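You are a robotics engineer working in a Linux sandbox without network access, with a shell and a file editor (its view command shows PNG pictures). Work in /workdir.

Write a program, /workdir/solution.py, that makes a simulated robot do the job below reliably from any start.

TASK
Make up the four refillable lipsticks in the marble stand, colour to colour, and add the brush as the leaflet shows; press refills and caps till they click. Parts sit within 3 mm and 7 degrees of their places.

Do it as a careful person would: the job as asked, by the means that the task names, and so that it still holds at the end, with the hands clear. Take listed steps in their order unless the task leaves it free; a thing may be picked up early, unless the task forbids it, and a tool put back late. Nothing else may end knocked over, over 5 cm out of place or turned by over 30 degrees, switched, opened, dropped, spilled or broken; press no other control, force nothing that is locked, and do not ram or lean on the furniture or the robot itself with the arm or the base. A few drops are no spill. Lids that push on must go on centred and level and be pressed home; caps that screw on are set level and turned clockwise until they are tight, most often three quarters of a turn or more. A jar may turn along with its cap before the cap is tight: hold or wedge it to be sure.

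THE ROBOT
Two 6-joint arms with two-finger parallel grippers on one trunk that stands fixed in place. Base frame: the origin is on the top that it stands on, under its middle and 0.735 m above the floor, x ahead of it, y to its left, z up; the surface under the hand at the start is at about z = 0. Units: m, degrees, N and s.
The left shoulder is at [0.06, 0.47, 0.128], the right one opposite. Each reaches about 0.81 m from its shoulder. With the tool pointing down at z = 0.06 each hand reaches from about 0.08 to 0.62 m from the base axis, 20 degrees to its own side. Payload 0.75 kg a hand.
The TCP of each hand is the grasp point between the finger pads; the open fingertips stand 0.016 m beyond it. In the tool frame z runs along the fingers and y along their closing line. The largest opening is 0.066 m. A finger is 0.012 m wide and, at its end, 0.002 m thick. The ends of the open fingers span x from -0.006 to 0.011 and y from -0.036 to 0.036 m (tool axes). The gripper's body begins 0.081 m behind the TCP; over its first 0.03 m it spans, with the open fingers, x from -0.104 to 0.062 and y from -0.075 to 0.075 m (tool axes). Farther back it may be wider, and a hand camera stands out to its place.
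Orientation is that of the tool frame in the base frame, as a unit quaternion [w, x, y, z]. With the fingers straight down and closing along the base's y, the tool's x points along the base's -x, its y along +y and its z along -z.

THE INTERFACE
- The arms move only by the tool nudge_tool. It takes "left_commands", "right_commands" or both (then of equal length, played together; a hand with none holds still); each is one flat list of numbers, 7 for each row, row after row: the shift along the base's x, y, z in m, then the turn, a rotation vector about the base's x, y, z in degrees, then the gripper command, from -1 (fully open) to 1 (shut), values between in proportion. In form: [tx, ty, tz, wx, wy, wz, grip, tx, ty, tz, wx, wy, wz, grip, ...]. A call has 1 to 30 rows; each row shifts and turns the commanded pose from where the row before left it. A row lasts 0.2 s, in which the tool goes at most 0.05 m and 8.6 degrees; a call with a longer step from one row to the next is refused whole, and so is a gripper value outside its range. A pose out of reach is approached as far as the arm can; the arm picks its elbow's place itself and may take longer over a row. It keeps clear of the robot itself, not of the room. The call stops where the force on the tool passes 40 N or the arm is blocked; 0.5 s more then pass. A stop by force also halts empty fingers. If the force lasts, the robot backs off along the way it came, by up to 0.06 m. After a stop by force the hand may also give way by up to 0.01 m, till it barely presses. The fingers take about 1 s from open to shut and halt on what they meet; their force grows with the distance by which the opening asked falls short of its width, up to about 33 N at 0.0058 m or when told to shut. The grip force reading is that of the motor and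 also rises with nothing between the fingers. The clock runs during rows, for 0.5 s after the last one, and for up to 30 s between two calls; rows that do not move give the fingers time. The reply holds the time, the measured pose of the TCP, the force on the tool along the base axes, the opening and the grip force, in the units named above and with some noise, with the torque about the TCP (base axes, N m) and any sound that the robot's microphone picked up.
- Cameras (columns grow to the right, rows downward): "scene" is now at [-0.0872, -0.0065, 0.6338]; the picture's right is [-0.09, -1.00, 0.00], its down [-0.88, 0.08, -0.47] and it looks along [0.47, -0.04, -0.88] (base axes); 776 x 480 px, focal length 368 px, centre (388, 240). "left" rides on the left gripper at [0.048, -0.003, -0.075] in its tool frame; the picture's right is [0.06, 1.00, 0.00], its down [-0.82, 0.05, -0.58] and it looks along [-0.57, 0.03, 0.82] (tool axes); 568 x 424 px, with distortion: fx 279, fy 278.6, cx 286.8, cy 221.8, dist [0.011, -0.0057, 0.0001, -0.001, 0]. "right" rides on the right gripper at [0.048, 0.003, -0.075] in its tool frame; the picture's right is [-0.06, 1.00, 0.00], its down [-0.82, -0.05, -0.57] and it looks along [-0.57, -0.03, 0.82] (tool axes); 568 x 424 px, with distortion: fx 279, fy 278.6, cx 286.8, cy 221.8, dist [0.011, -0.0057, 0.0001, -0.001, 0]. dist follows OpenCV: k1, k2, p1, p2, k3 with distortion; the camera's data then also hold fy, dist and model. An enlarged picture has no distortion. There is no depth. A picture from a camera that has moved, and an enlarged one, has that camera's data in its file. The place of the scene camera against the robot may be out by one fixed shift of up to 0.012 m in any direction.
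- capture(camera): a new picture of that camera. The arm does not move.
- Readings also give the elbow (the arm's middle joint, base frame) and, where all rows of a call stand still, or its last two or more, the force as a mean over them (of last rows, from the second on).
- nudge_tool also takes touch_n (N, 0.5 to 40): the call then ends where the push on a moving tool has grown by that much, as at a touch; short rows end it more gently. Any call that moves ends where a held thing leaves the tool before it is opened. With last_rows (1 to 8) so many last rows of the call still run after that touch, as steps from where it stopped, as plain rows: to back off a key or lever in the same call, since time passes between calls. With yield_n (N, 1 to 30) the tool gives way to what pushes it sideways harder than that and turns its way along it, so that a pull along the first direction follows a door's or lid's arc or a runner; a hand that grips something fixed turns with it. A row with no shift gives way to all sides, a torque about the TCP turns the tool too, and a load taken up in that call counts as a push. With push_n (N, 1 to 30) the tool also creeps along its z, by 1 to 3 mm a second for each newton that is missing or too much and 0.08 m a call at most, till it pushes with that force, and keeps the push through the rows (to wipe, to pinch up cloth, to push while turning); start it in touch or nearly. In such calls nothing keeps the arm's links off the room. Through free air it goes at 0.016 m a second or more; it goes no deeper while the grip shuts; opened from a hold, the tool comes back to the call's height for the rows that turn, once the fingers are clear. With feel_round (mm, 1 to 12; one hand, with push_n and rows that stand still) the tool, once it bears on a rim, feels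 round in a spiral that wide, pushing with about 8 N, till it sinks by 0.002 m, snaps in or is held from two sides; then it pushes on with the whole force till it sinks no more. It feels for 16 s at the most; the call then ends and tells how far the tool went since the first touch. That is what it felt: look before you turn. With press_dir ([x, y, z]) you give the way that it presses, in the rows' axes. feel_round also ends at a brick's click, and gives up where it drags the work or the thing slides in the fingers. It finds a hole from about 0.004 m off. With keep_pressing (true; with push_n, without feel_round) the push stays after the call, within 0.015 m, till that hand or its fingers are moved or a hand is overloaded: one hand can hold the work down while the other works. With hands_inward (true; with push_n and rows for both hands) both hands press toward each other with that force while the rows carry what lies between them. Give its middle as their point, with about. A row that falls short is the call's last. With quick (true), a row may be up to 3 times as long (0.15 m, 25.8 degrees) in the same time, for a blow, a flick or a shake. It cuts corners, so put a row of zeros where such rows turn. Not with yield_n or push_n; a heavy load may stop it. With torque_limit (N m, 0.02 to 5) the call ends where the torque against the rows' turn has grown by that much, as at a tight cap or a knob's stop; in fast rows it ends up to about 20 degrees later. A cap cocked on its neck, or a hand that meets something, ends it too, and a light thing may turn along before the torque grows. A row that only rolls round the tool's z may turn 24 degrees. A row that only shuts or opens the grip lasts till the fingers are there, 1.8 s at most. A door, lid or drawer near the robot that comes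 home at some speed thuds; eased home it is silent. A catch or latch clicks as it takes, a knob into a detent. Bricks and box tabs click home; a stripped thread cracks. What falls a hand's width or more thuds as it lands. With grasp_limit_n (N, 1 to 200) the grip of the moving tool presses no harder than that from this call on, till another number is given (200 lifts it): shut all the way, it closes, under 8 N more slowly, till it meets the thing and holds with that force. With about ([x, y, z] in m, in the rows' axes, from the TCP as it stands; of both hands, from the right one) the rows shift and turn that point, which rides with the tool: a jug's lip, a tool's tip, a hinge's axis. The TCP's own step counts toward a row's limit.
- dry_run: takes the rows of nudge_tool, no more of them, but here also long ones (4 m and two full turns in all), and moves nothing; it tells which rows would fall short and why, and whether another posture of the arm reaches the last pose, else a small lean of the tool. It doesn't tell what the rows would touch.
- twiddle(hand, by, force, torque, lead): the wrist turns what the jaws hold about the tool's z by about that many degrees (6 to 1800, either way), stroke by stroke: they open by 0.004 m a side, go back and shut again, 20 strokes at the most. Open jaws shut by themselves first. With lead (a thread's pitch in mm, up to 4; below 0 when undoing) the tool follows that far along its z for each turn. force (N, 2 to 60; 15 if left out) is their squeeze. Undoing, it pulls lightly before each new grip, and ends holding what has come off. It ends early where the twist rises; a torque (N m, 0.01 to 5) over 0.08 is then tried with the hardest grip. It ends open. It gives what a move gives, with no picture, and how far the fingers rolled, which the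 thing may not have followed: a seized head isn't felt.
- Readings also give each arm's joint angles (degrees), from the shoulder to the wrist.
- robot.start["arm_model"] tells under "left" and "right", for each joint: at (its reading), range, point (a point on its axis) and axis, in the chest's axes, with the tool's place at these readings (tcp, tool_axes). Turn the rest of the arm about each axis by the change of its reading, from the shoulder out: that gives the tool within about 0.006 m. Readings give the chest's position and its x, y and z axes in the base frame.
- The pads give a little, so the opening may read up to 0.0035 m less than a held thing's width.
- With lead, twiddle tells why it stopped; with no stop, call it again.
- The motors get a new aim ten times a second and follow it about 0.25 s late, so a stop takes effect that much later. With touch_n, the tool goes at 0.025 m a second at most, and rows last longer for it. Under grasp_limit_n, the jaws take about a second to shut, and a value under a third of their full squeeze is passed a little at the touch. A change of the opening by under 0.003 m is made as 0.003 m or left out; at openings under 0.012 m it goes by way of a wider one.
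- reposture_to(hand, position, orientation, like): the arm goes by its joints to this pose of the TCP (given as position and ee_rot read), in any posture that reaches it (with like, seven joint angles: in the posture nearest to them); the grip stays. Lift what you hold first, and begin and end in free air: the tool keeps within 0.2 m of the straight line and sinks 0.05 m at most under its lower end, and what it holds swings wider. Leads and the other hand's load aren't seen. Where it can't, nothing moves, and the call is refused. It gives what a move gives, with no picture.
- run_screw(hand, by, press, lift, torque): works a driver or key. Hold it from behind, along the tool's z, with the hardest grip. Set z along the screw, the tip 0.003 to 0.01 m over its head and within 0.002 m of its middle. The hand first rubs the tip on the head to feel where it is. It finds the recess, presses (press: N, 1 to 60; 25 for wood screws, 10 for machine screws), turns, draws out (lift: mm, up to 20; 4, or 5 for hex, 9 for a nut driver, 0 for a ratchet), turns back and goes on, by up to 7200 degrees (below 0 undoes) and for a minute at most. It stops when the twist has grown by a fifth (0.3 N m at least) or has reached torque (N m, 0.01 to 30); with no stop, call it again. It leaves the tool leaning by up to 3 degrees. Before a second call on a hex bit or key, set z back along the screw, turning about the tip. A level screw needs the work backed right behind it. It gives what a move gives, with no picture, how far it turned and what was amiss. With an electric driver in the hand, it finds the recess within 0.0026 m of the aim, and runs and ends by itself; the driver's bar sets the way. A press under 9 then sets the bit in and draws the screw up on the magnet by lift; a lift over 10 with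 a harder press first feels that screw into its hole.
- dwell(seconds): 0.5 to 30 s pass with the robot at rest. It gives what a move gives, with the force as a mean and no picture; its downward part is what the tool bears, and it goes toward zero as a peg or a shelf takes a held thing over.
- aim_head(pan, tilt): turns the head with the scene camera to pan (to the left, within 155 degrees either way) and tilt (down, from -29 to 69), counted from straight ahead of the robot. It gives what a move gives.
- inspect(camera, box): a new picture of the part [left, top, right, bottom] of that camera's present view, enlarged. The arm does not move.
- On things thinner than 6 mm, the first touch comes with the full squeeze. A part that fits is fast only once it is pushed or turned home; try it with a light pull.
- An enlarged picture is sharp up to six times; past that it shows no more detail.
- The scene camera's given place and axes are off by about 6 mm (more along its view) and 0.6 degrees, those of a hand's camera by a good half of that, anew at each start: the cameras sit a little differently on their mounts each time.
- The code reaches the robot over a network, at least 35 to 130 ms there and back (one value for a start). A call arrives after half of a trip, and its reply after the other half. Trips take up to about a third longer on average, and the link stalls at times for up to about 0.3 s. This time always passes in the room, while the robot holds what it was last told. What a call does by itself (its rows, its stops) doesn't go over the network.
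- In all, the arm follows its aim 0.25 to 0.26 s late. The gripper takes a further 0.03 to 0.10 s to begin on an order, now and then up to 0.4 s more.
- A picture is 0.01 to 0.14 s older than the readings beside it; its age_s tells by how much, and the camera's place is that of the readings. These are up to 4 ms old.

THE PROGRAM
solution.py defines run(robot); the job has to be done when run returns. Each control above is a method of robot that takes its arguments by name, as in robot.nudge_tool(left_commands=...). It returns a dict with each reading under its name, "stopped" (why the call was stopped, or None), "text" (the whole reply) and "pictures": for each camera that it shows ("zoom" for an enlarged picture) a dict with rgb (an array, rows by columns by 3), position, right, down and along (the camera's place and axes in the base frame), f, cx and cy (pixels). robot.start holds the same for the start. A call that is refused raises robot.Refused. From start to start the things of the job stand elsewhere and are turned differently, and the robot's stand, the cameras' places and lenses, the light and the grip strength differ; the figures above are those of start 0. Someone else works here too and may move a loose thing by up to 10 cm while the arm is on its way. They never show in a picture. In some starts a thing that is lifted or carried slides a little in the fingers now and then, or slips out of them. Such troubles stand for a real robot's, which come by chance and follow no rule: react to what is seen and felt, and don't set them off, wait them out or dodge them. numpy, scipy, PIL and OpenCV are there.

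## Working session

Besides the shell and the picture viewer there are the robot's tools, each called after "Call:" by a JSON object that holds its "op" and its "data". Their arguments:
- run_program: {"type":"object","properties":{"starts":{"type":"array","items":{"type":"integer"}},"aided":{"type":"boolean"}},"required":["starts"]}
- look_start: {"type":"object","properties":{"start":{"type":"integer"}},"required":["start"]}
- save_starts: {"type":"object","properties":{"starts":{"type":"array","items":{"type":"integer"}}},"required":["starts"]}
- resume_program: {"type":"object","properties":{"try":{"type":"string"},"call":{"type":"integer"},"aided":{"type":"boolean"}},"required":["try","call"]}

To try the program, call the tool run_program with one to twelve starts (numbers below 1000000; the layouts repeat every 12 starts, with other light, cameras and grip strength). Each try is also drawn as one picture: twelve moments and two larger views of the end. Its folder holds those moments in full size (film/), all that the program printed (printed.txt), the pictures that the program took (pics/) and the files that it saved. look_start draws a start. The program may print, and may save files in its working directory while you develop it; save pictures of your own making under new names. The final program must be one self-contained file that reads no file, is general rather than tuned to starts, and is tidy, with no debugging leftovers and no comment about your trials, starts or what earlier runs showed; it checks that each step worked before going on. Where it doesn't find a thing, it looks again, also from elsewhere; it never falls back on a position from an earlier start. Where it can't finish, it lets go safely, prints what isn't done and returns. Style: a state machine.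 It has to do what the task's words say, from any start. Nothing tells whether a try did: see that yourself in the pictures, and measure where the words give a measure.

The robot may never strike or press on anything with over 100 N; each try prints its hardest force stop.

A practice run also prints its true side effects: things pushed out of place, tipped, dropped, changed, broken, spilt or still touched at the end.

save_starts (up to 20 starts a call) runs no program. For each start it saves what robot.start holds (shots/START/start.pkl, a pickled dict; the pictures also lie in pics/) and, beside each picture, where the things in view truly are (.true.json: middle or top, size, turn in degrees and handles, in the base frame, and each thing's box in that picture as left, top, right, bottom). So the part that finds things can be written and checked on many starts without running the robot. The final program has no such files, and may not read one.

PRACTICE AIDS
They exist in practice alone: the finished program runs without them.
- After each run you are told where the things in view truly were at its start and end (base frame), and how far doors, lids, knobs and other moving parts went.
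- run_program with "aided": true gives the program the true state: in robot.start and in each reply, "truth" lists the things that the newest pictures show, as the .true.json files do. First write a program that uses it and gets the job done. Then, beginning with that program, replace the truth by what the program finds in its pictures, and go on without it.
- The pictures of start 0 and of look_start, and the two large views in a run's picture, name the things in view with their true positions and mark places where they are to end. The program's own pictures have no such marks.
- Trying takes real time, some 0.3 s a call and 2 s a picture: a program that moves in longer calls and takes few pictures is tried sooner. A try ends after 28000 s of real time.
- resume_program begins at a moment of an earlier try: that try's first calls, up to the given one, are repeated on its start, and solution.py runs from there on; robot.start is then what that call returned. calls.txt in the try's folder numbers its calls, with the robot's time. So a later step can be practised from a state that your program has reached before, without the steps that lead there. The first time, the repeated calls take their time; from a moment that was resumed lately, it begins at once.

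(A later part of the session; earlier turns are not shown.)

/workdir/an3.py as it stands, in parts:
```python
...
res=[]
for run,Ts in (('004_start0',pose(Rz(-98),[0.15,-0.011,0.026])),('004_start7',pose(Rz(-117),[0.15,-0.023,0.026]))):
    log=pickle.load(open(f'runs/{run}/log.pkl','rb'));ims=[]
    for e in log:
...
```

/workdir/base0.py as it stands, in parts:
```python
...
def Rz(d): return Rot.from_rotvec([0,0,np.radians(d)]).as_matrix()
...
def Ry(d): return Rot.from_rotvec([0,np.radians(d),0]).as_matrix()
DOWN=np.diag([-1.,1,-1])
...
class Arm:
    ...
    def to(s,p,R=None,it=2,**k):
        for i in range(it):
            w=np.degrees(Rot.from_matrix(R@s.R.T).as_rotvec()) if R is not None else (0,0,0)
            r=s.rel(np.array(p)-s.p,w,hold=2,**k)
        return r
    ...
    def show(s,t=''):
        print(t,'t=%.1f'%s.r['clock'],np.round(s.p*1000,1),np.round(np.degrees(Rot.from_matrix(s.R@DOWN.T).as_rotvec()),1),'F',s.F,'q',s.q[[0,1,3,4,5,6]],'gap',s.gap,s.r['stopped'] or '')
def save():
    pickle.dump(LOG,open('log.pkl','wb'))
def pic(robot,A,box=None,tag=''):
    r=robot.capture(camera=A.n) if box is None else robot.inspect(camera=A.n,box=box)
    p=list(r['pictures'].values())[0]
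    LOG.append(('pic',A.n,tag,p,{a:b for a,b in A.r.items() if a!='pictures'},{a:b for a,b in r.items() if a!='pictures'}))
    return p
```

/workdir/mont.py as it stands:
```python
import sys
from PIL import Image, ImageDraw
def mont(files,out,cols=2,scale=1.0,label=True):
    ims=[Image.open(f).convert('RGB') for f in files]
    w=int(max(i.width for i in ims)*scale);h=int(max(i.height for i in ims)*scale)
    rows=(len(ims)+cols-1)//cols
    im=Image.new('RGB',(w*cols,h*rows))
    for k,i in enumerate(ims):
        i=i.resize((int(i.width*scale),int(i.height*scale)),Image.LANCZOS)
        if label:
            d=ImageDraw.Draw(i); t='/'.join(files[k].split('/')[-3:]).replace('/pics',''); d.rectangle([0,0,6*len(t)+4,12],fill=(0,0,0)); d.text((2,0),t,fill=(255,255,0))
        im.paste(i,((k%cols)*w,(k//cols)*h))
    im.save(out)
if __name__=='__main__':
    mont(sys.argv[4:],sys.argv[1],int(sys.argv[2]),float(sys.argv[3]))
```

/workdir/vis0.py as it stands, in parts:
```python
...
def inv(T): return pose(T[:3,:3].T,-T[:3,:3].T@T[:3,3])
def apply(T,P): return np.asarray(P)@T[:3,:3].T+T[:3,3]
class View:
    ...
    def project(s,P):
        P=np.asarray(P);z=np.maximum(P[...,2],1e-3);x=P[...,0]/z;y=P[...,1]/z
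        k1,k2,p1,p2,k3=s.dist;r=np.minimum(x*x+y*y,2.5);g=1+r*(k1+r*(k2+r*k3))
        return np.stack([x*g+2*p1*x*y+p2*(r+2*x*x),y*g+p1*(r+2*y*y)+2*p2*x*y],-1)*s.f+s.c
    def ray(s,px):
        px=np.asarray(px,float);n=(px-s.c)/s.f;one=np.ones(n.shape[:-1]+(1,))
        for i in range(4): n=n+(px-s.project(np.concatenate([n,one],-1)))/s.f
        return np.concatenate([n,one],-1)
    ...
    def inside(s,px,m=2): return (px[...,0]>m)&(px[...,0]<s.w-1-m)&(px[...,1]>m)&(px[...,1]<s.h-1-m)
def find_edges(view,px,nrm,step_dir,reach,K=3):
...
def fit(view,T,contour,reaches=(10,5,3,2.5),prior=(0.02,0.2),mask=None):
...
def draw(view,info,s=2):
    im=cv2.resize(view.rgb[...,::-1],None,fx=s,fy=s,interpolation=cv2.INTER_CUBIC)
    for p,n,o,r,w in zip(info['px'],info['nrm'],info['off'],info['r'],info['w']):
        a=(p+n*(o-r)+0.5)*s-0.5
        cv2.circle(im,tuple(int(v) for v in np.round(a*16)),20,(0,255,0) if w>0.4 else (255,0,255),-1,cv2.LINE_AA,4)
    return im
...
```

View /workdir/v/a.png

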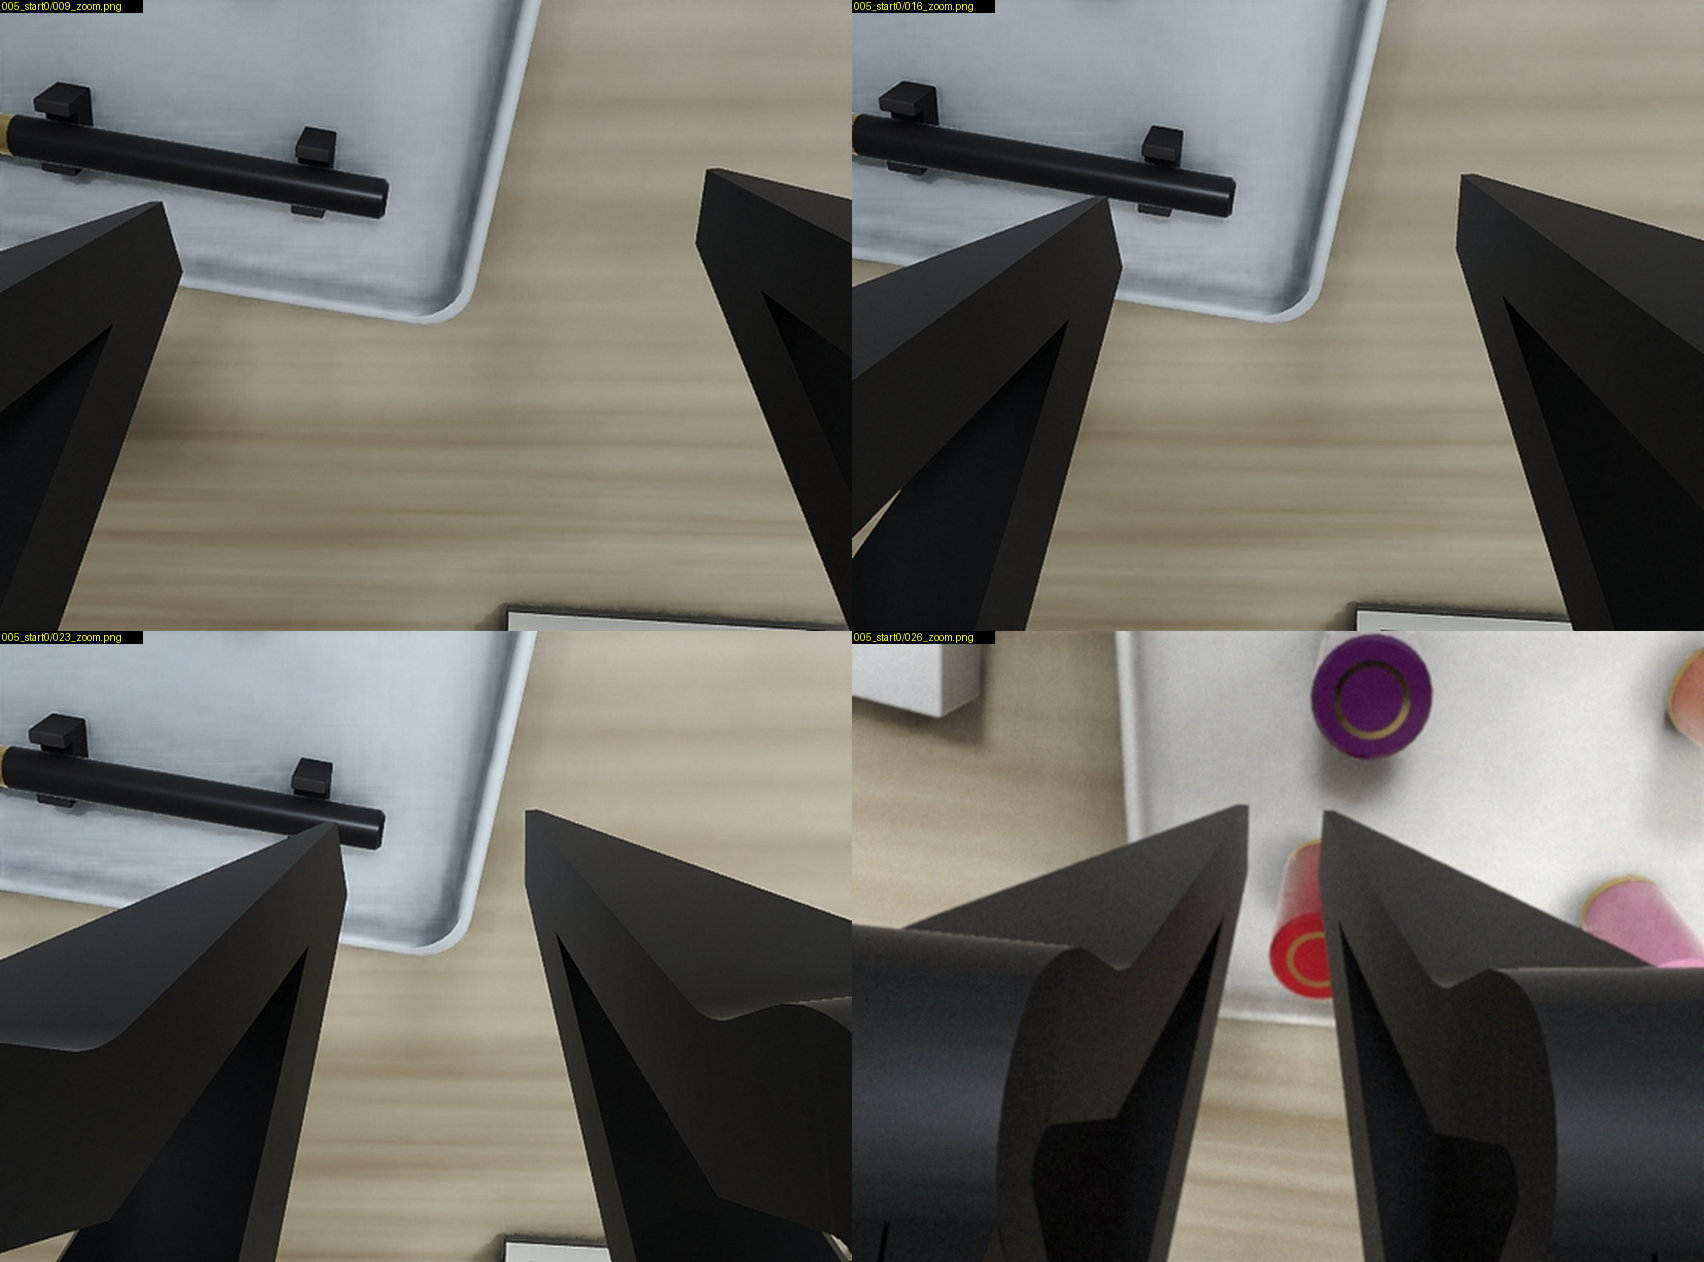

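```bash
cd /workdir; cat > e.py <<'E'
def look(robot,A,pts,half,tag):
    v=View(pic(robot,A,tag=tag+'full'))
    for p in pts:
        u=v.project(apply(inv(v.T),p))
        pic(robot,A,[int(x) for x in (max(0,u[0]-half*4/3),max(0,u[1]-half),min(568,u[0]+half*4/3),min(424,u[1]+half))],tag=tag)
def run(robot):
    L=Arm(robot,'left');R=Arm(robot,'right')
    R.to([0.3,-0.3,0.2],DOWN,it=1)
    L.to([0.25,0.1,0.15],Rz(90)@DOWN,it=1)
    L.to([0.24,0.11,0.075],Rz(90)@Ry(-30)@DOWN); L.show()
    look(robot,L,[[0.241,0.203,0.028]],65,'cap')
    L.to([0.123,0.11,0.075],Rz(90)@Ry(-30)@DOWN); L.show()
    look(robot,L,[[0.123,0.197,0.02]],60,'case')
    L.to([0.123,0.12,0.12],Rz(90)@DOWN,it=1)
    L.to([0.123,0.18,0.07],Rz(90)@DOWN); L.show()
    look(robot,L,[[0.123,0.197,0.03]],60,'case')
    L.to([0.25,0.3,0.2],DOWN,it=1)
    R.to([0.154,-0.14,0.15],Rz(-90)@DOWN,it=1)
    R.to([0.154,-0.14,0.075],Rz(-90)@Ry(-30)@DOWN); R.show()
    look(robot,R,[[0.154,-0.234,0.032]],65,'refill')
    R.to([0.2,-0.2,0.14],DOWN,it=1)
    R.to([0.25,-0.28,0.09],DOWN);R.show()
    look(robot,R,[[0.225,-0.282,0.017]],110,'brush')
    save()
E
cat base0.py vis0.py e.py > solution.py
```

```text
(no output)
```

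Call:
{"op": "run_program", "data": {"starts": [0]}}

```text
start 0: the program ran to its end; ended at 32 s after 26 calls; force stops 0; side effects: none; picture: runs/006_start0/film.png
truly, at the start (base frame, m): marble stand middle [0.15, -0.011, 0.013], turned -98.0 degrees; lipstick case middle [0.058, 0.287, 0.019], turned -88.0 degrees; lipstick case middle [0.123, 0.197, 0.019], turned -88.0 degrees; lipstick case middle [0.059, 0.202, 0.019], turned -88.0 degrees; lipstick case middle [0.118, 0.284, 0.019], turned -88.0 degrees; short lip brush middle [0.225, -0.282, 0.017], turned -10.0 degrees; lipstick refill middle [0.154, -0.234, 0.032], turned -100.0 degrees; refill case cap middle [0.241, 0.203, 0.028], turned -88.0 degrees; lipstick refill middle [0.07, -0.219, 0.032], turned -50.0 degrees; refill case cap middle [0.18, 0.293, 0.028], turned -88.0 degrees; lipstick refill middle [0.156, -0.306, 0.032], turned 0.0 degrees; refill case cap middle [0.242, 0.289, 0.028], turned -88.0 degrees; lipstick refill middle [0.072, -0.29, 0.032], turned 50.0 degrees; refill case cap middle [0.181, 0.207, 0.028], turned -88.0 degrees; refill leaflet middle [0.523, 0.021, 0.133], turned -94.0 degrees; case tray middle [0.15, 0.246, 0.008], turned -88.0 degrees
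truly, at the end (base frame, m): marble stand middle [0.15, -0.011, 0.013], turned -98.0 degrees; lipstick case middle [0.058, 0.287, 0.019], turned -88.0 degrees; lipstick case middle [0.123, 0.197, 0.019], turned -88.0 degrees; lipstick case middle [0.059, 0.202, 0.019], turned -88.0 degrees; lipstick case middle [0.118, 0.284, 0.019], turned -88.0 degrees; short lip brush middle [0.225, -0.282, 0.017], turned -10.0 degrees; lipstick refill middle [0.154, -0.234, 0.032], turned -100.0 degrees; refill case cap middle [0.241, 0.203, 0.028], turned -88.0 degrees; lipstick refill middle [0.07, -0.219, 0.032], turned -50.0 degrees; refill case cap middle [0.18, 0.293, 0.028], turned -88.0 degrees; lipstick refill middle [0.156, -0.306, 0.032], turned 0.0 degrees; refill case cap middle [0.242, 0.289, 0.028], turned -88.0 degrees; lipstick refill middle [0.072, -0.29, 0.032], turned 50.0 degrees; refill case cap middle [0.181, 0.207, 0.028], turned -88.0 degrees; refill tray middle [0.138, -0.267, 0.009], turned -100.0 degrees; case tray middle [0.15, 0.246, 0.008], turned -88.0 degrees
 t=8.3 [238.4 109.1  75.1] [ 23.9 -23.8  87.8] F [-1.7  6.  -0.4] q [ 68.8  32.8  76.8 -10.6  98.9 159.9] gap 0.0659 
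 t=11.3 [124.2 110.4  74.6] [ 23.3 -23.7  88.3] F [ 0.9 -6.2 -0.9] q [ 82.   26.9  86.8  -4.   95.9 173.2] gap 0.0659 
 t=15.9 [123.  180.1  71.9] [-0.3  0.4 90.2] F [-0.1 -3.2  0.4] q [ 77.6  -3.5 125.6   0.3  57.5 167.6] gap 0.0659 
 t=25.7 [ 154.5 -139.3   75.6] [-23.4 -23.7 -88.1] F [-0.2 -3.7 -0.1] q [ 77.7  22.9  93.3  -6.2  93.1 169.3] gap 0.0659 
 t=32.1 [ 251.4 -282.    90. ] [-0.1 -0.1  0.1] F [3.2 2.2 0.4] q [ 4.450e+01 -1.020e+01  1.289e+02 -1.000e-01  6.130e+01  4.440e+01] gap 0.0659
```

```bash
cd /workdir; P=$(ls -d runs/*start0 | tail -1)/pics;  python3 mont.py v/a.png 2 1.5 $(ls $P/*zoom.png)
```

```text
(no output)
```

View /workdir/v/a.png

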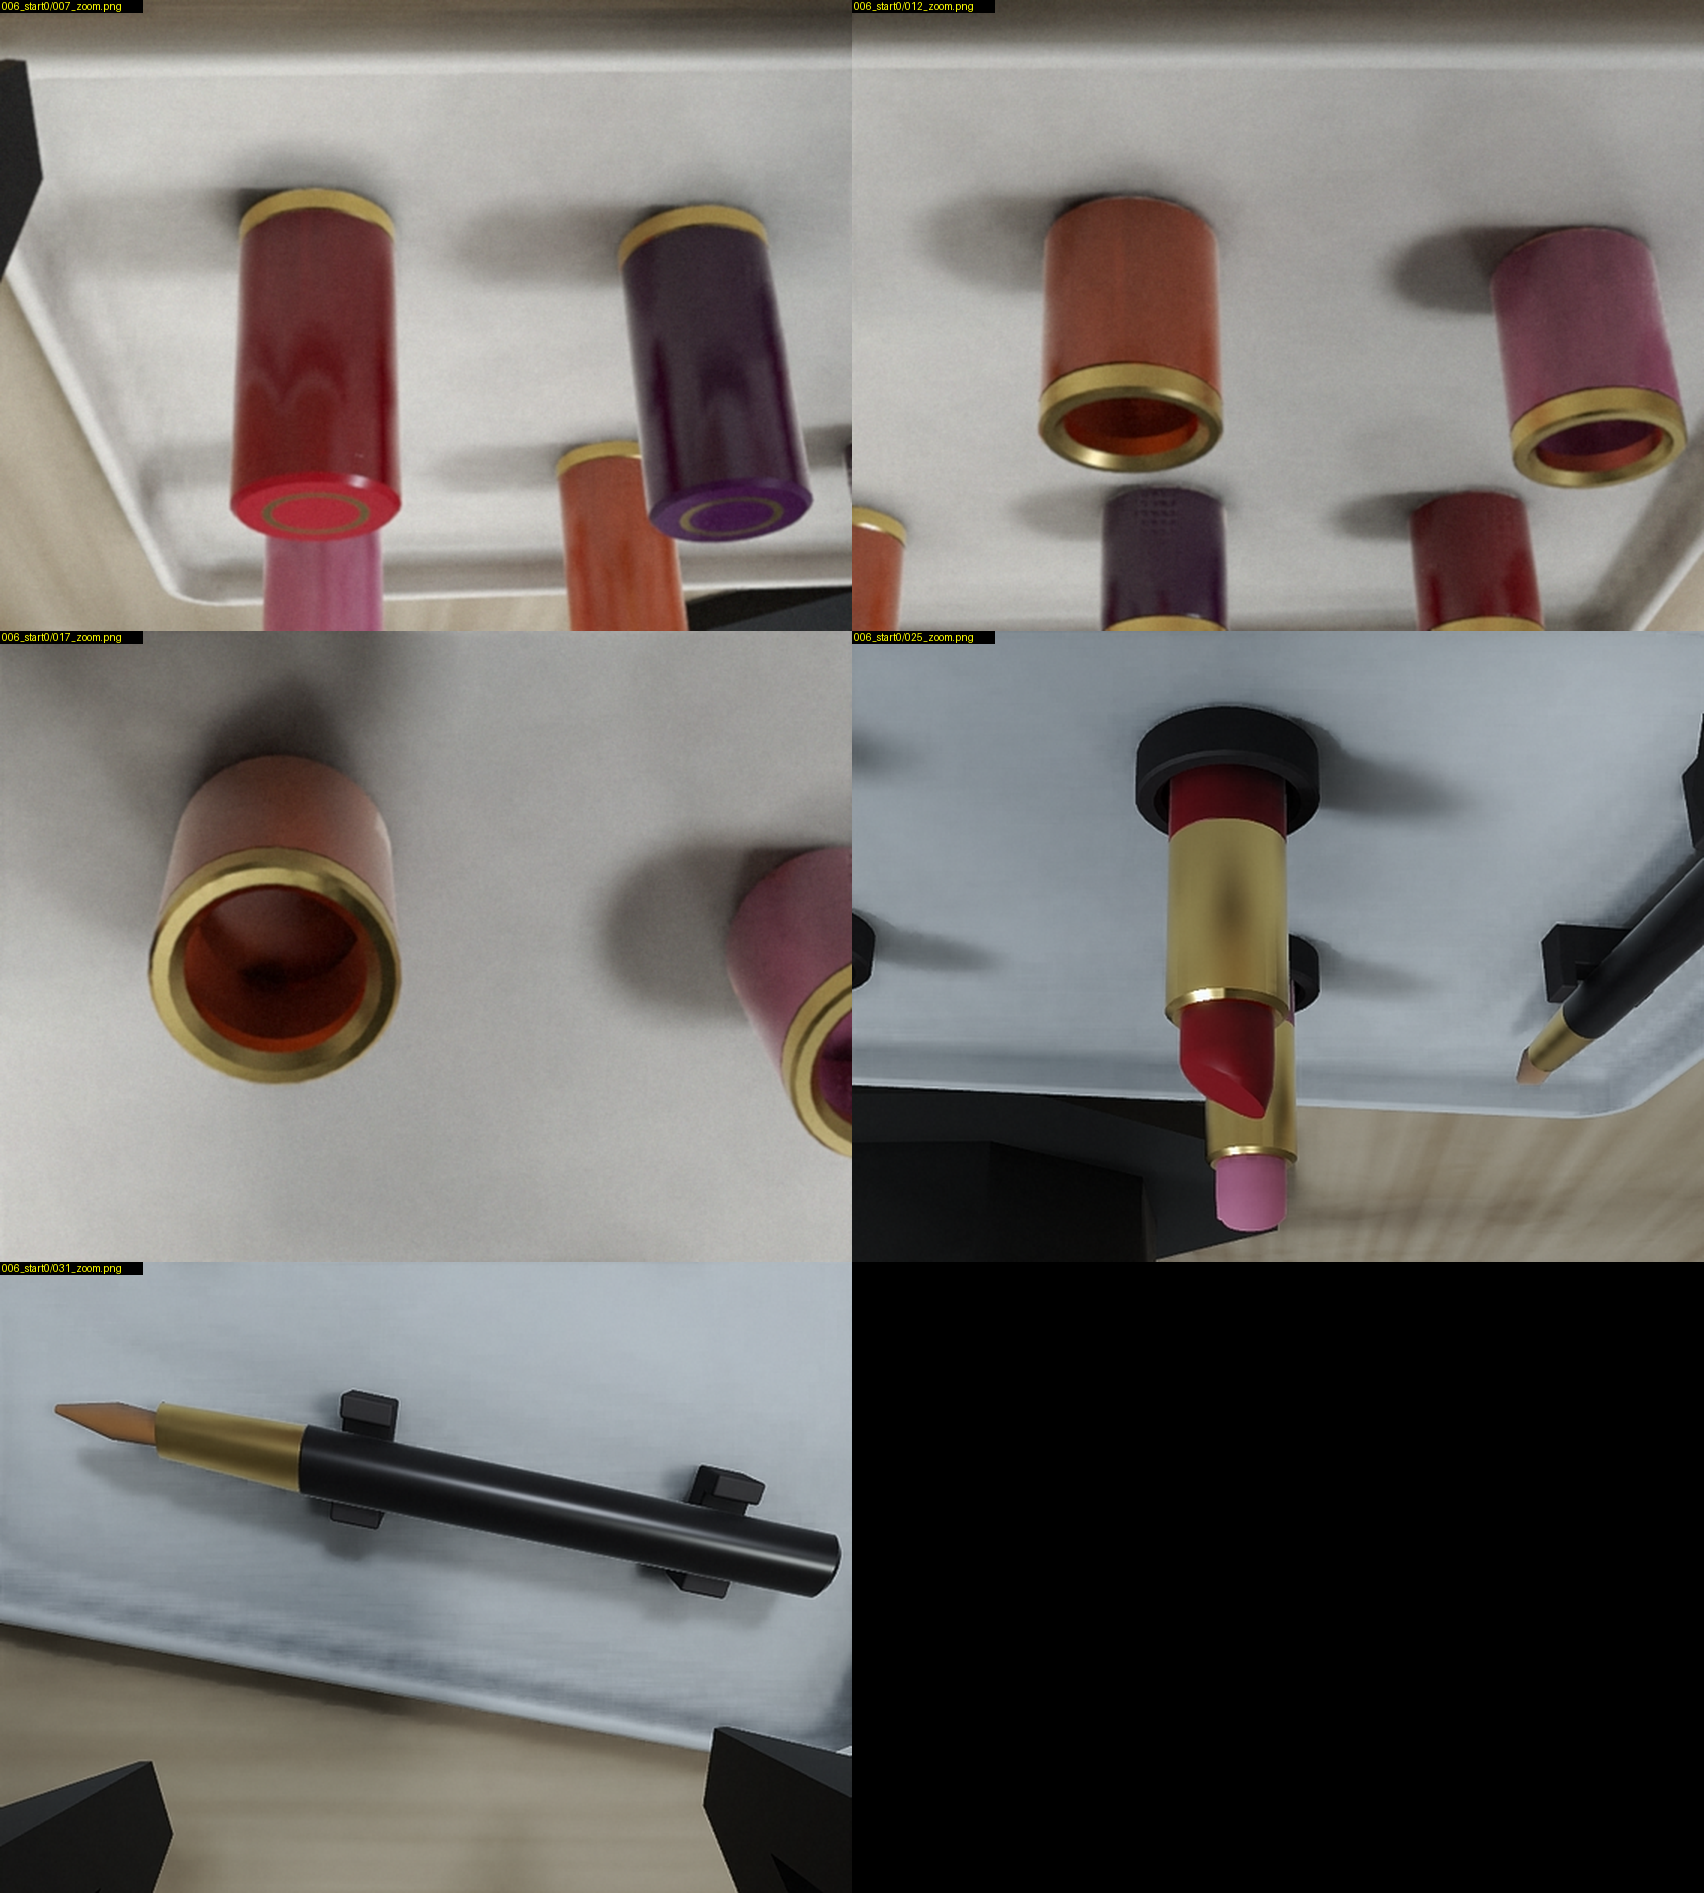

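```bash
mkdir -p /workdir/src; cd /workdir; cat > src/geom.py <<'E'
import itertools

import cv2
import numpy as np
from scipy.ndimage import gaussian_filter1d
from scipy.optimize import least_squares
from scipy.spatial.transform import Rotation

MM = 0.001
DEG = np.pi / 180
X, Y, Z = np.eye(3)


# ---------------------------------------------------------------- geometry

def unit(v):
    v = np.asarray(v, float)
    return v / np.maximum(np.linalg.norm(v, axis=-1, keepdims=True), 1e-12)


def norm(v):
    return float(np.linalg.norm(v))


def rot(vector):
    return Rotation.from_rotvec(vector).as_matrix()


def rotvec(R):
    return Rotation.from_matrix(R).as_rotvec()


def angle(a, b):
    return float(np.arccos(np.clip(unit(a) @ unit(b), -1, 1)))


def swing(a, b):
    """The least rotation that takes direction a to direction b."""
    axis = np.cross(a, b)
    if norm(axis) < 1e-9:
        axis = np.cross(a, X if abs(unit(a)[0]) < 0.9 else Y)
    return rot(unit(axis) * angle(a, b))


def pose(R, p):
    T = np.eye(4)
    T[:3, :3], T[:3, 3] = R, p
    return T


def shift(p):
    return pose(np.eye(3), p)


def inv(T):
    return pose(T[:3, :3].T, -T[:3, :3].T @ T[:3, 3])


def apply(T, points):
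    return np.asarray(points) @ T[:3, :3].T + T[:3, 3]


def nudged(T, step, pivot):
    """T shifted by step[:3] and turned by step[3:] about the pivot."""
    R = rot(step[3:])
    return pose(R, pivot + step[:3] - R @ pivot) @ T


def twist(goal, now):
    """Shift and rotation vector that take pose now to pose goal."""
    return np.r_[goal[:3, 3] - now[:3, 3], rotvec(goal[:3, :3] @ now[:3, :3].T)]


def heading(v):
    return float(np.arctan2(v[1], v[0]))


def wrap(a):
    return (a + np.pi) % (2 * np.pi) - np.pi


E
cat > src/shapes.py <<'E'
# ---------------------------------------------------------------- shapes

COLOURS = ("ruby", "coral", "petal", "plum")
OWN, GOLD, BLACK, HAIR, NOTHING = range(5)


class Turned:
    """A round part: its outline as (radius, height, material of the next stretch), in mm from its foot."""

    def __init__(self, outline):
        table = np.array(outline, float)
        self.r, self.z = table[:, 0] * MM, table[:, 1] * MM
        self.material = np.r_[table[:-1, 2].astype(int), NOTHING]
        self.radius, self.length = self.r.max(), self.z.max()

    def cast(self, eye, rays):
        """Depth and material at which each ray from the eye meets the part (in the part's frame)."""
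        d = rays.reshape(-1, 1, 3)
        r0, z0, dr, dz = self.r[:-1], self.z[:-1], np.diff(self.r), np.diff(self.z)
        dz = np.where(np.abs(dz) < 2e-6, 2e-6, dz)
        slope = dr / dz
        at_eye, rate = r0 + slope * (eye[2] - z0), slope * d[..., 2]
        a = d[..., 0] ** 2 + d[..., 1] ** 2 - rate ** 2
        b = d[..., 0] * eye[0] + d[..., 1] * eye[1] - rate * at_eye
        root = b * b - a * (eye[0] ** 2 + eye[1] ** 2 - at_eye ** 2)
        depth = np.full(a.shape, np.inf)
        for sign in (-1, 1):
            t = (-b + sign * np.sqrt(np.maximum(root, 0))) / np.where(a == 0, 1e-12, a)
            along = (eye[2] + t * d[..., 2] - z0) / dz
            depth = np.where((root >= 0) & (t > 0) & (along >= 0) & (along <= 1), np.minimum(t, depth), depth)
        first, depth = depth.argmin(1), depth.min(1)
        material = np.where(np.isfinite(depth), self.material[first], NOTHING)
        return depth.reshape(rays.shape[:-1]), material.reshape(rays.shape[:-1])

    def lines(self, eye):
        """Points and tangents on the part's circles and on its flanks as seen from the eye."""
        facing, reach = heading(eye), np.hypot(eye[0], eye[1])
        turn = facing + np.arange(48) * np.pi / 24
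        out, side = np.c_[np.cos(turn), np.sin(turn), 0 * turn], np.c_[-np.sin(turn), np.cos(turn), 0 * turn]
        points = [r * out + z * Z for r, z in zip(self.r, self.z) if r > 0]
        tangents = [side] * len(points)
        for r0, r1, z0, z1 in zip(self.r, self.r[1:], self.z, self.z[1:]):
            if z1 - z0 > 2.5 * MM:
                slope = (r1 - r0) / (z1 - z0)
                spread = np.arccos(np.clip((r0 + slope * (eye[2] - z0)) / max(reach, 1e-6), -1, 1))
                part = np.linspace(0, 1, int((z1 - z0) / (1.8 * MM)) + 3)[1:-1, None]
                for a in (facing - spread, facing + spread):
                    out = np.array([np.cos(a), np.sin(a), 0])
                    run = (r1 - r0) * out + (z1 - z0) * Z
                    points.append(r0 * out + z0 * Z + part * run)
                    tangents.append(np.tile(unit(run), (len(part), 1)))
        return np.vstack(points), np.vstack(tangents)

    def contour(self, T):
        """The visible edges with the part at T in a camera's frame: points, tangents, materials on both sides."""
        eye = inv(T)[:3, 3]
        points, tangents = self.lines(eye)
        rays = points - eye
        across = unit(np.cross(rays, tangents)) * 0.12 * MM
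        (near_a, a), (near_b, b) = self.cast(eye, rays - across), self.cast(eye, rays + across)
        keep = (a != b) & (np.abs(np.minimum(near_a, near_b) - 1) * np.linalg.norm(rays, axis=1) < 2.5 * MM)
        keep &= self.cast(eye, rays)[0] > 1 - 0.3 * MM / np.linalg.norm(rays, axis=1)
        return points[keep], tangents[keep], np.c_[a, b][keep], keep


E
cat > cal1.py <<'E'
for f in ('geom','shapes'): exec(open(f'src/{f}.py').read())
import pickle
_k=dict(globals())
exec(open('vis0.py').read().replace('Rot.','Rotation.'))
np.set_printoptions(precision=2,suppress=True,linewidth=200)
def mk(kind,p):
    if kind=='case': return Turned([(0,0,OWN),(12-p[0],0,OWN),(12,p[0],OWN),(12,p[1],GOLD),(12,30-p[2],GOLD),(12-p[2],30,GOLD),(p[3],30,GOLD),(p[4],p[5],OWN),(p[4],8,OWN),(0,8,OWN)])
    if kind=='cap': return Turned([(0,44,OWN),(9.1,44,OWN),(9.1,3,GOLD),(10.5,0,GOLD),(12-p[0],0,GOLD),(12,p[0],GOLD),(12,p[1],OWN),(12,47-p[2],OWN),(12-p[2],47,OWN),(p[3],47,GOLD),(p[4],47,OWN),(0,47,OWN)])
    if kind=='refill': return Turned([(0,0,OWN),(7.5,0,OWN),(8.5,1,OWN),(8.5,p[0],GOLD),(8.5,p[1]-p[2],GOLD),(8.5-p[2],p[1],GOLD),(p[3],p[1],OWN),(p[3],p[1]+5,OWN),(0,p[1]+5,OWN)])
    if kind=='brush': return Turned([(0,0,BLACK),(5-p[0],0,BLACK),(5,p[0],BLACK),(5,p[1],GOLD),(p[2],p[1],GOLD),(p[3],p[4],GOLD),(p[5],p[4],HAIR),(p[6],p[7],HAIR),(p[8],126,HAIR),(0,126,HAIR)])
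P0=dict(case=[1,26,0.6,10.6,9.1,28],cap=[0.5,3,1,7.3,6.3],refill=[14,42,0.8,6.4],brush=[1,88,4.8,4,110,2.6,3,116,0.6])
pics=lambda run:[e[3] for e in pickle.load(open(f'runs/{run}/log.pkl','rb')) if e[0]=='pic' and e[3]['f']>300]
A=pics('006_start0');B=pics('004_start0')
# picture, and the pixels of the foot and top middles
data=dict(cap=[(A[0],(211,152),(210,340)),(A[0],(462,162),(486,339)),(B[1],(326,243),(320,339))],
 case=[(A[1],(186,162),(186,284)),(A[1],(480,183),(497,296)),(A[2],(187,150),(183,229)),(B[0],(308,283),(300,356))],
 refill=[(A[3],(251,88),(250,256)),(B[2],(307,155),(307,245))],brush=[(A[4],(552,205),(37,98))])
H=dict(cap=47,case=30,refill=42,brush=126)
def run(kind,data,p,free=None):
    p=np.array(p,float);views=[];Ts=[]
    for pic,a,b in data:
        v=View(pic);ra,rb=unit(v.ray(a)),unit(v.ray(b));up=v.T[:3,:3].T@(Z if kind!='brush' else -Y)
        t=np.linalg.lstsq(np.c_[-ra,rb],up*H[kind]*MM,rcond=None)[0]
        best=None
        for s in np.arange(0.8,1.3,0.02):
            for dd in np.arange(-6,6.1,2)*MM:
                d0=t[0]*s;ax=unit(rb*(d0+t[1]-t[0]+dd)-ra*d0);T=pose(swing(Z,ax),ra*d0)
                P,D,_,_=mk(kind,p).contour(T);px=v.project(apply(T,P));tan=unit(v.project(apply(T,P+1e-5*D))-px)
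                off,st=find_edges(v,px,np.c_[-tan[:,1],tan[:,0]],np.zeros((len(P),3)),5)
                sc=(st/(st+4)*np.exp(-off**2/18)).max(1).mean()
                if best is None or sc>best[0]:best=(sc,T)
        views.append(v);Ts.append(best[1])
    for reach in (7,5,4,3,2,2):
        S=mk(kind,p);obs=[];infos=[]
        for i,v in enumerate(views):
            def con(T):
                P,D,M,_=S.contour(T);return P,D,np.zeros((len(P),3)),M
            Ts[i],info=fit(v,Ts[i],con,reaches=(reach,reach));infos.append(info)
            P,D,M,keep=S.contour(Ts[i]);px=v.project(apply(Ts[i],P));tan=unit(v.project(apply(Ts[i],P+1e-5*D))-px);n=np.c_[-tan[:,1],tan[:,0]]
            off,st=find_edges(v,px,n,np.zeros((len(P),3)),reach+1);k=(st*np.exp(-0.5*(off/reach)**2)).argmax(1);ar=np.arange(len(k))
            obs.append((keep,px+n*off[ar,k][:,None],n,(st/(st+6))[ar,k],inv(Ts[i])[:3,3]))
        def res(x):
            S2=mk(kind,p+x[:len(p)]);out=[x[:len(p)]*0.5]
            for i,v in enumerate(views):
                keep,e,n,w,eye=obs[i];T=nudged(Ts[i],x[len(p)+6*i:][:6]*[MM,MM,MM,DEG,DEG,DEG],Ts[i][:3,3])
                P=S2.lines(eye)[0]
                if len(P)!=len(keep):P=S.lines(eye)[0]
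                out+= [((v.project(apply(T,P[keep]))-e)*n).sum(1)*w,x[len(p)+6*i:][:6]*0.1]
            return np.concatenate(out)
        x=least_squares(res,np.zeros(len(p)+6*len(views)),loss='soft_l1',f_scale=0.4,diff_step=None,max_nfev=15).x
        p=p+x[:len(p)];Ts=[nudged(T,x[len(p)+6*i:][:6]*[MM,MM,MM,DEG,DEG,DEG],T[:3,3]) for i,T in enumerate(Ts)]
    print(kind,p,[ (np.round(v.T[:3,:3]@T[:3,2]/DEG,1)[:2],round(np.mean(i['w']>0.4),2)) for v,T,i in zip(views,Ts,infos)])
    out=[]
    for v,i in zip(views,infos):
        c=i['px'].mean(0)*2;im=draw(v,i)
        out.append(cv2.getRectSubPix(im,(400,560),tuple(c)) if kind!='brush' else cv2.getRectSubPix(im,(1200,560),(568,c[1])))
    return out
if __name__=='__main__':
    o=sum([run(k,data[k],P0[k]) for k in data],[])
    cv2.imwrite('v/a.png',np.vstack([np.hstack(o[:4]),np.hstack(o[4:8]),np.hstack(o[8:])]))
E
python3 cal1.py
```

```text
cap [-0.07  3.24  1.06  7.59  6.24] [(array([-4.4, -3.4]), np.float64(0.86)), (array([-4.3, -3.3]), np.float64(0.82)), (array([-3. , -3.4]), np.float64(0.94))]
case [ 0.31 26.65 -0.    9.41  9.02 28.8 ] [(array([-4.9, -3.3]), np.float64(0.86)), (array([-4.9, -2.8]), np.float64(0.86)), (array([-3. , -2.4]), np.float64(0.78)), (array([-1.7, -2.5]), np.float64(0.68))]
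refill [13.91 41.97  1.06  6.44] [(array([-0.9,  6. ]), np.float64(0.62)), (array([ 4.1, -1.1]), np.float64(0.59))]
brush [  1.23  87.64   4.82   3.84 109.89   2.32   2.74 116.13   0.69] [(array([-13.4, -55.7]), np.float64(0.89))]
```

View /workdir/v/a.png

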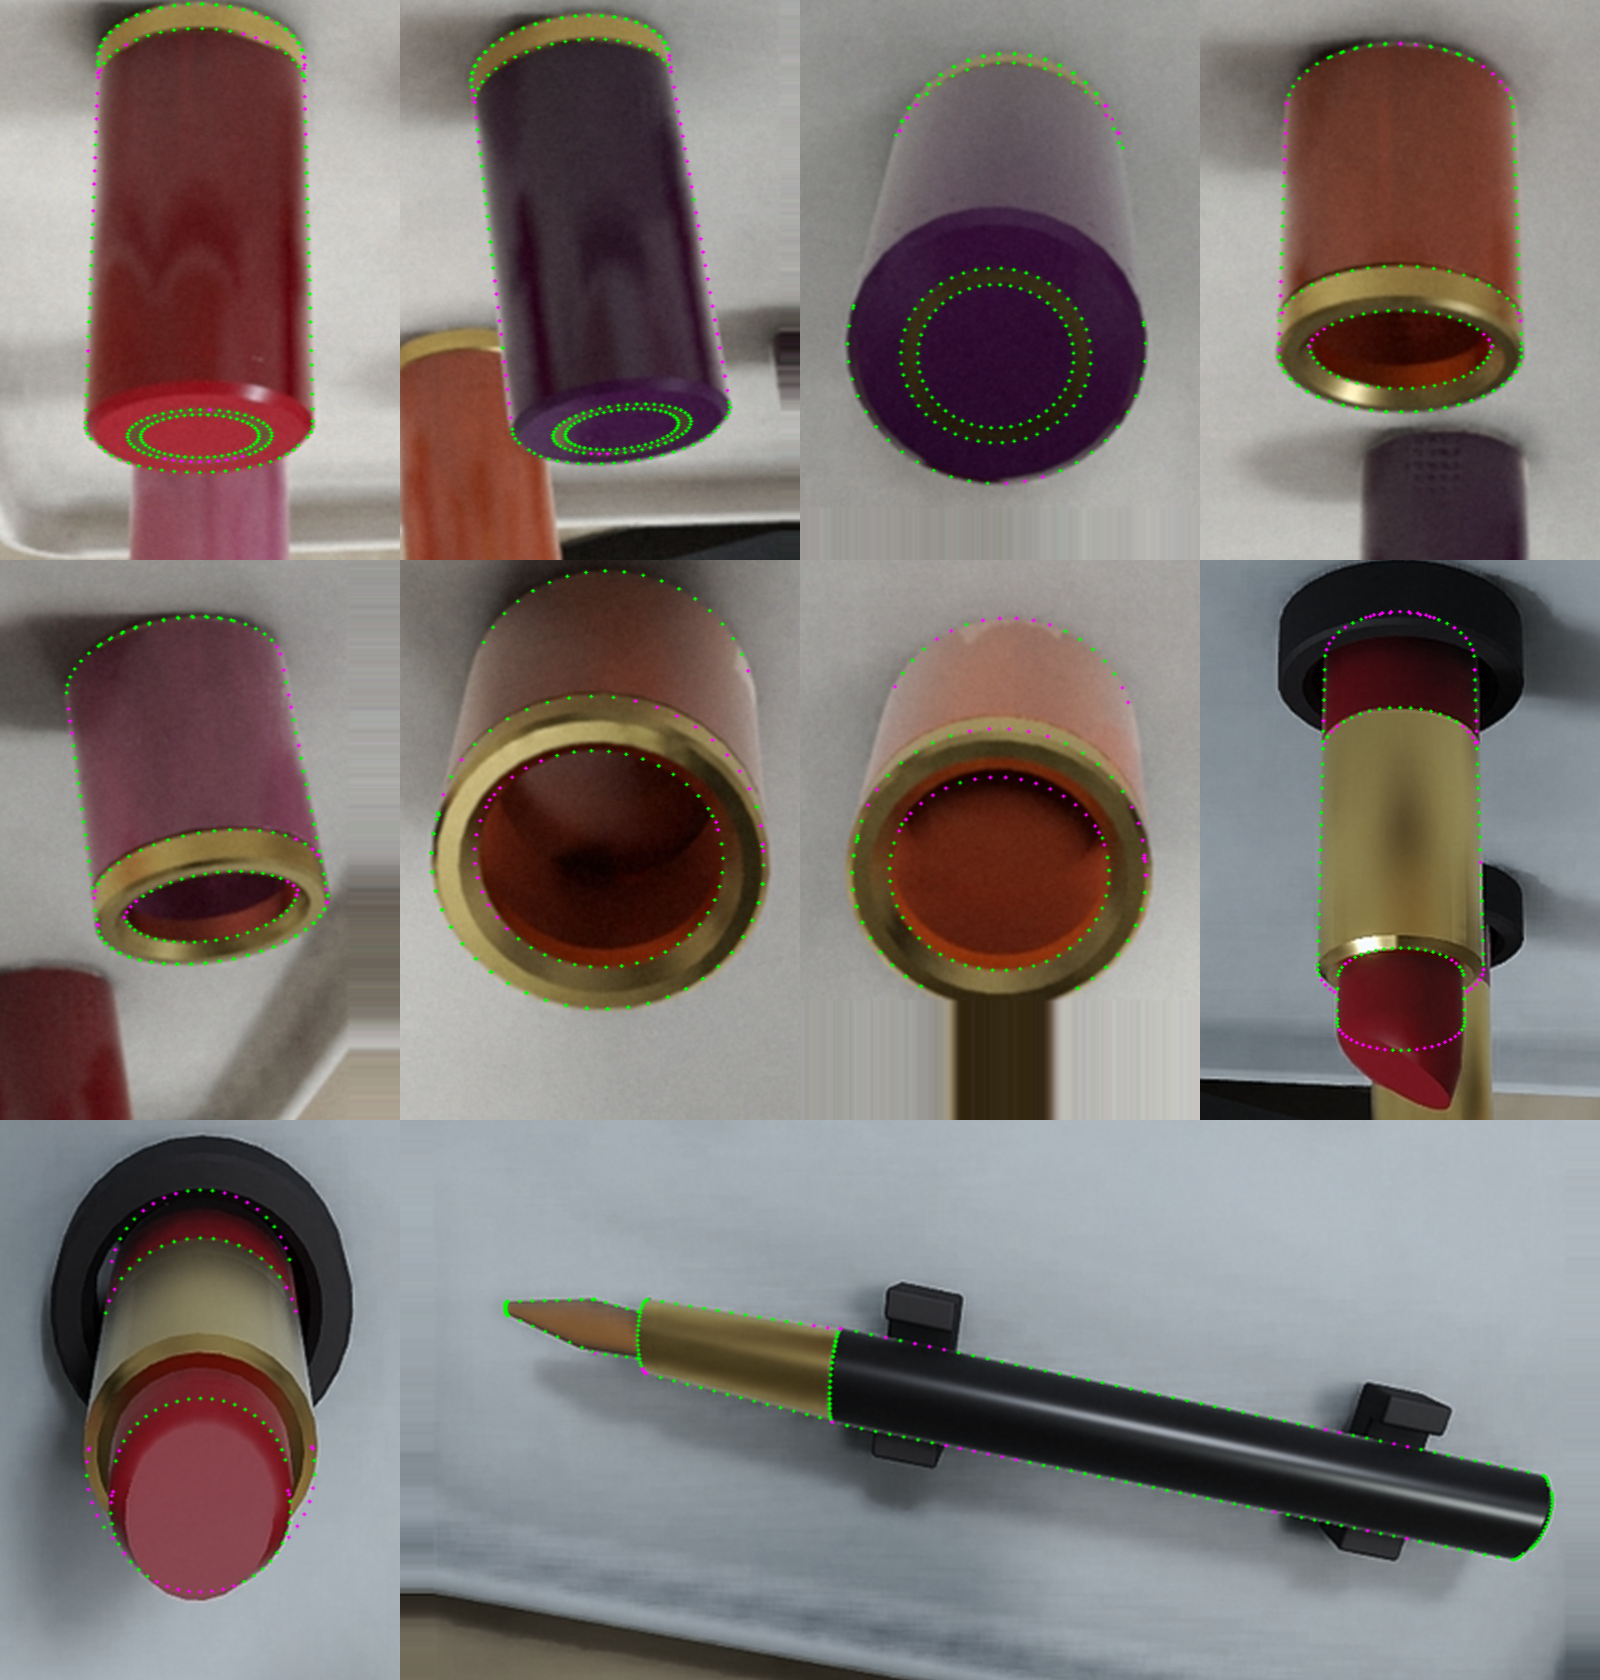

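```bash
cd /workdir; cat > cal2.py <<'E'
exec(open('cal1.py').read().split('def mk')[0])
def qR(q): return Rotation.from_quat([q[1],q[2],q[3],q[0]]).as_matrix()
def finger(p,gap,side):
    xa,xb,t,a,b,c,d,y0=p
    s=np.linspace(0.04,1,16)[:,None]
    A=np.array([xa,y0,16.]);B=np.array([xb,y0,16.]);A2=A+[0,t,0]
    u=np.linspace(0.12,0.88,8)[:,None]
    P=np.vstack([A2+s*26*np.array([a,b,-1]),A+u*(B-A),B+s*36*np.array([-c,d,-1]),[A+[0,t/2,0]]*2])
    D=np.vstack([np.tile(-unit([a,b,-1]),(16,1)),np.tile(unit(B-A),(8,1)),np.tile(unit([-c,d,-1]),(16,1)),[[0,-1,0]]*2])
    P=(P*MM+[0,gap/2,0])*[1,side,1];D=D*[1,side,1]*-side
    return P,D
def geo(v,T,P,D):
    px=v.project(apply(T,P));tan=unit(v.project(apply(T,P+1e-5*D))-px);return px,np.c_[-tan[:,1],tan[:,0]]
groups=[]
for s in range(6):
    log=[e for e in pickle.load(open(f'runs/005_start{s}/log.pkl','rb')) if e[0]=='pic']
    st=pickle.load(open(f'shots/{s}/start.pkl','rb'))
    for n in('left','right'):
        es=[e for e in log if e[1]==n];vs=[(View(e[3]),e[4][n+'_finger_gap']) for e in es]
        T=inv(View(st['pictures'][n]).T)@pose(qR(st[n+'_ee_rot']),st[n+'_position'])
        if s<2:print(n,inv(T)[:3,3]*1000,inv(T)[:3,:3].T.ravel()*10,[g for v,g in vs])
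        groups.append([vs,T,T.copy()])
p=np.array([6,-6,1.5,0.3,0.55,0.15,0,0])
for g in groups:
    vs,T,_=g;best=None
    gs=[cv2.GaussianBlur(np.log(v.img.mean(2)+10),(0,0),2) for v,_ in vs]
    for d in itertools.product(np.arange(-8,8.1,1),np.arange(-6,6.1,0.75),np.arange(-8,8.1,2)):
        T2=T@shift(np.array(d)*MM);sc=0
        for (v,gap),im in list(zip(vs,gs))[:2]:
            P,D=[np.vstack(x) for x in zip(*[finger(p,gap,sd) for sd in(1,-1)])]
            px,n=geo(v,T2,P,D);f=lambda q:cv2.remap(im,q[:,None].astype(np.float32),None,cv2.INTER_LINEAR,borderMode=cv2.BORDER_REPLICATE)
            sc+=(f(px+3*n)-f(px-3*n)).sum()
        if best is None or sc>best[0]:best=(sc,T2)
    g[1]=best[1]
for reach in (16,10,6,3,2):
    obs=[]
    for vs,T,T0 in groups:
        o=[]
        for v,gap in vs:
            P,D=[np.vstack(x) for x in zip(*[finger(p,gap,sd) for sd in(1,-1)])]
            px,n=geo(v,T,P,D);off,st=find_edges(v,px,n,np.tile(unit([1,1,1]),(len(P),1)),reach)
            o.append((px+n*off[:,:1],n,(st[:,0]>8)*v.inside(px,5)))
        obs.append(o)
    def res(x):
        out=[[(p+x[:8])[0]+(p+x[:8])[1]]]
        for i,(vs,T,T0) in enumerate(groups):
            y=x[8+6*i:][:6];T2=nudged(T,y*[MM,MM,MM,DEG,DEG,DEG],T[:3,3]);tw=twist(inv(T2),inv(T0))
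            out.append(np.r_[tw[:3]/0.03,tw[3:]/DEG])
            for (v,gap),(e,n,w) in zip(vs,obs[i]):
                P=np.vstack([finger(p+x[:8],gap,sd)[0] for sd in(1,-1)]);out.append(((v.project(apply(T2,P))-e)*n).sum(1)*w)
        return np.concatenate(out)
    r=least_squares(res,np.zeros(8+6*len(groups)),loss='cauchy',f_scale=reach/6,max_nfev=12);x=r.x;p=p+x[:8]
    for i,g in enumerate(groups): g[1]=nudged(g[1],x[8+6*i:][:6]*[MM,MM,MM,DEG,DEG,DEG],g[1][:3,3])
    print(np.round(p,3).tolist(),np.median(np.abs(r.fun[r.fun!=0])))
for vs,T,T0 in groups: print(twist(inv(T),inv(T0))/[MM,MM,MM,DEG,DEG,DEG], 'tcp in cam',(T[:3,3]-T0[:3,3])/MM)
ims=[]
for k in(0,2):
    v,gap=groups[1][0][k];P,D=[np.vstack(x) for x in zip(*[finger(p,gap,sd) for sd in(1,-1)])];px,n=geo(v,groups[1][1],P,D);z=np.zeros(len(P))
    ims.append(draw(v,dict(px=px,nrm=n,off=z,r=z,w=z+1),s=1.5))
cv2.imwrite('v/a.png',np.hstack(ims))
E
time python3 cal2.py
```

```text
left [ 48.12  -3.39 -74.31] [ 0.61  9.98  0.01 -8.16  0.5  -5.75 -5.74  0.34  8.18] [0.0659, 0.0429, 0.023, 0.0099]
right [ 47.52   3.96 -73.59] [-0.6   9.98  0.   -8.18 -0.49 -5.74 -5.73 -0.34  8.19] [0.0659, 0.0429, 0.023, 0.0099]
left [ 47.93  -2.64 -74.39] [ 0.59  9.98 -0.02 -8.17  0.47 -5.75 -5.74  0.36  8.18] [0.0661, 0.043, 0.023, 0.0101]
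right [ 47.92   1.8  -73.36] [-0.6   9.98 -0.02 -8.17 -0.5  -5.75 -5.74 -0.33  8.18] [0.0661, 0.043, 0.023, 0.0101]
[7.842, -7.1, 2.426, 0.421, 0.432, -0.311, 0.005, -1.596] 2.402225176334905
[7.529, -5.689, 2.613, 0.408, 0.428, -0.294, -0.028, -1.426] 1.2855067690187094
[6.514, -6.171, 3.193, 0.392, 0.503, -0.238, 0.012, -1.613] 0.6099374799499694
[6.104, -6.042, 4.639, 0.402, 0.49, -0.215, 0.026, -1.819] 0.415203614103573
[6.179, -6.108, 5.135, 0.399, 0.464, -0.21, 0.031, -1.838] 0.28194124424883416
[ 10.97  -0.98  15.84   3.74 -17.2   -0.96] tcp in cam [ 5.   -6.19 -6.02]
[-12.73  -8.46  12.26  -0.16   3.7   -5.73] tcp in cam [  4.08   1.15 -17.06]
[-2.38 -6.5  -0.1  -3.23 -0.47 -1.81] tcp in cam [ 1.01 -2.72 -0.89]
[-3.46  3.98 -5.78  2.83  3.44 -5.63] tcp in cam [-4.67 -1.14  3.2 ]
[-9.23 11.33 -3.6   2.42  0.31  3.41] tcp in cam [-5.2  -9.28 -2.03]
[-10.73   6.44  13.05   0.16   4.59   8.1 ] tcp in cam [ -0.77   5.16 -16.32]
[-9.26 -4.86  6.49 -0.34  0.07  2.55] tcp in cam [  6.73  -3.73 -10.57]
[ -7.7  -10.28  20.68  -3.91  -2.14  -4.23] tcp in cam [  3.2    3.07 -20.94]
[ 28.59   7.35  13.71   0.18 -12.17   5.26] tcp in cam [-1.53 10.85  9.12]
[ -0.08  -0.23 -13.86   0.02  -1.08  -3.3 ] tcp in cam [-2.48 -9.97 11.01]
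[-9.3  -7.99 12.11 -2.22  0.03 -3.33] tcp in cam [  3.84  -0.2  -14.54]
[-9.06 -8.9   6.08 -1.31  1.3  -4.04] tcp in cam [  4.06  -2.26 -10.05]
real	1m35.698s
user	1m41.709s
sys	0m0.225s
```

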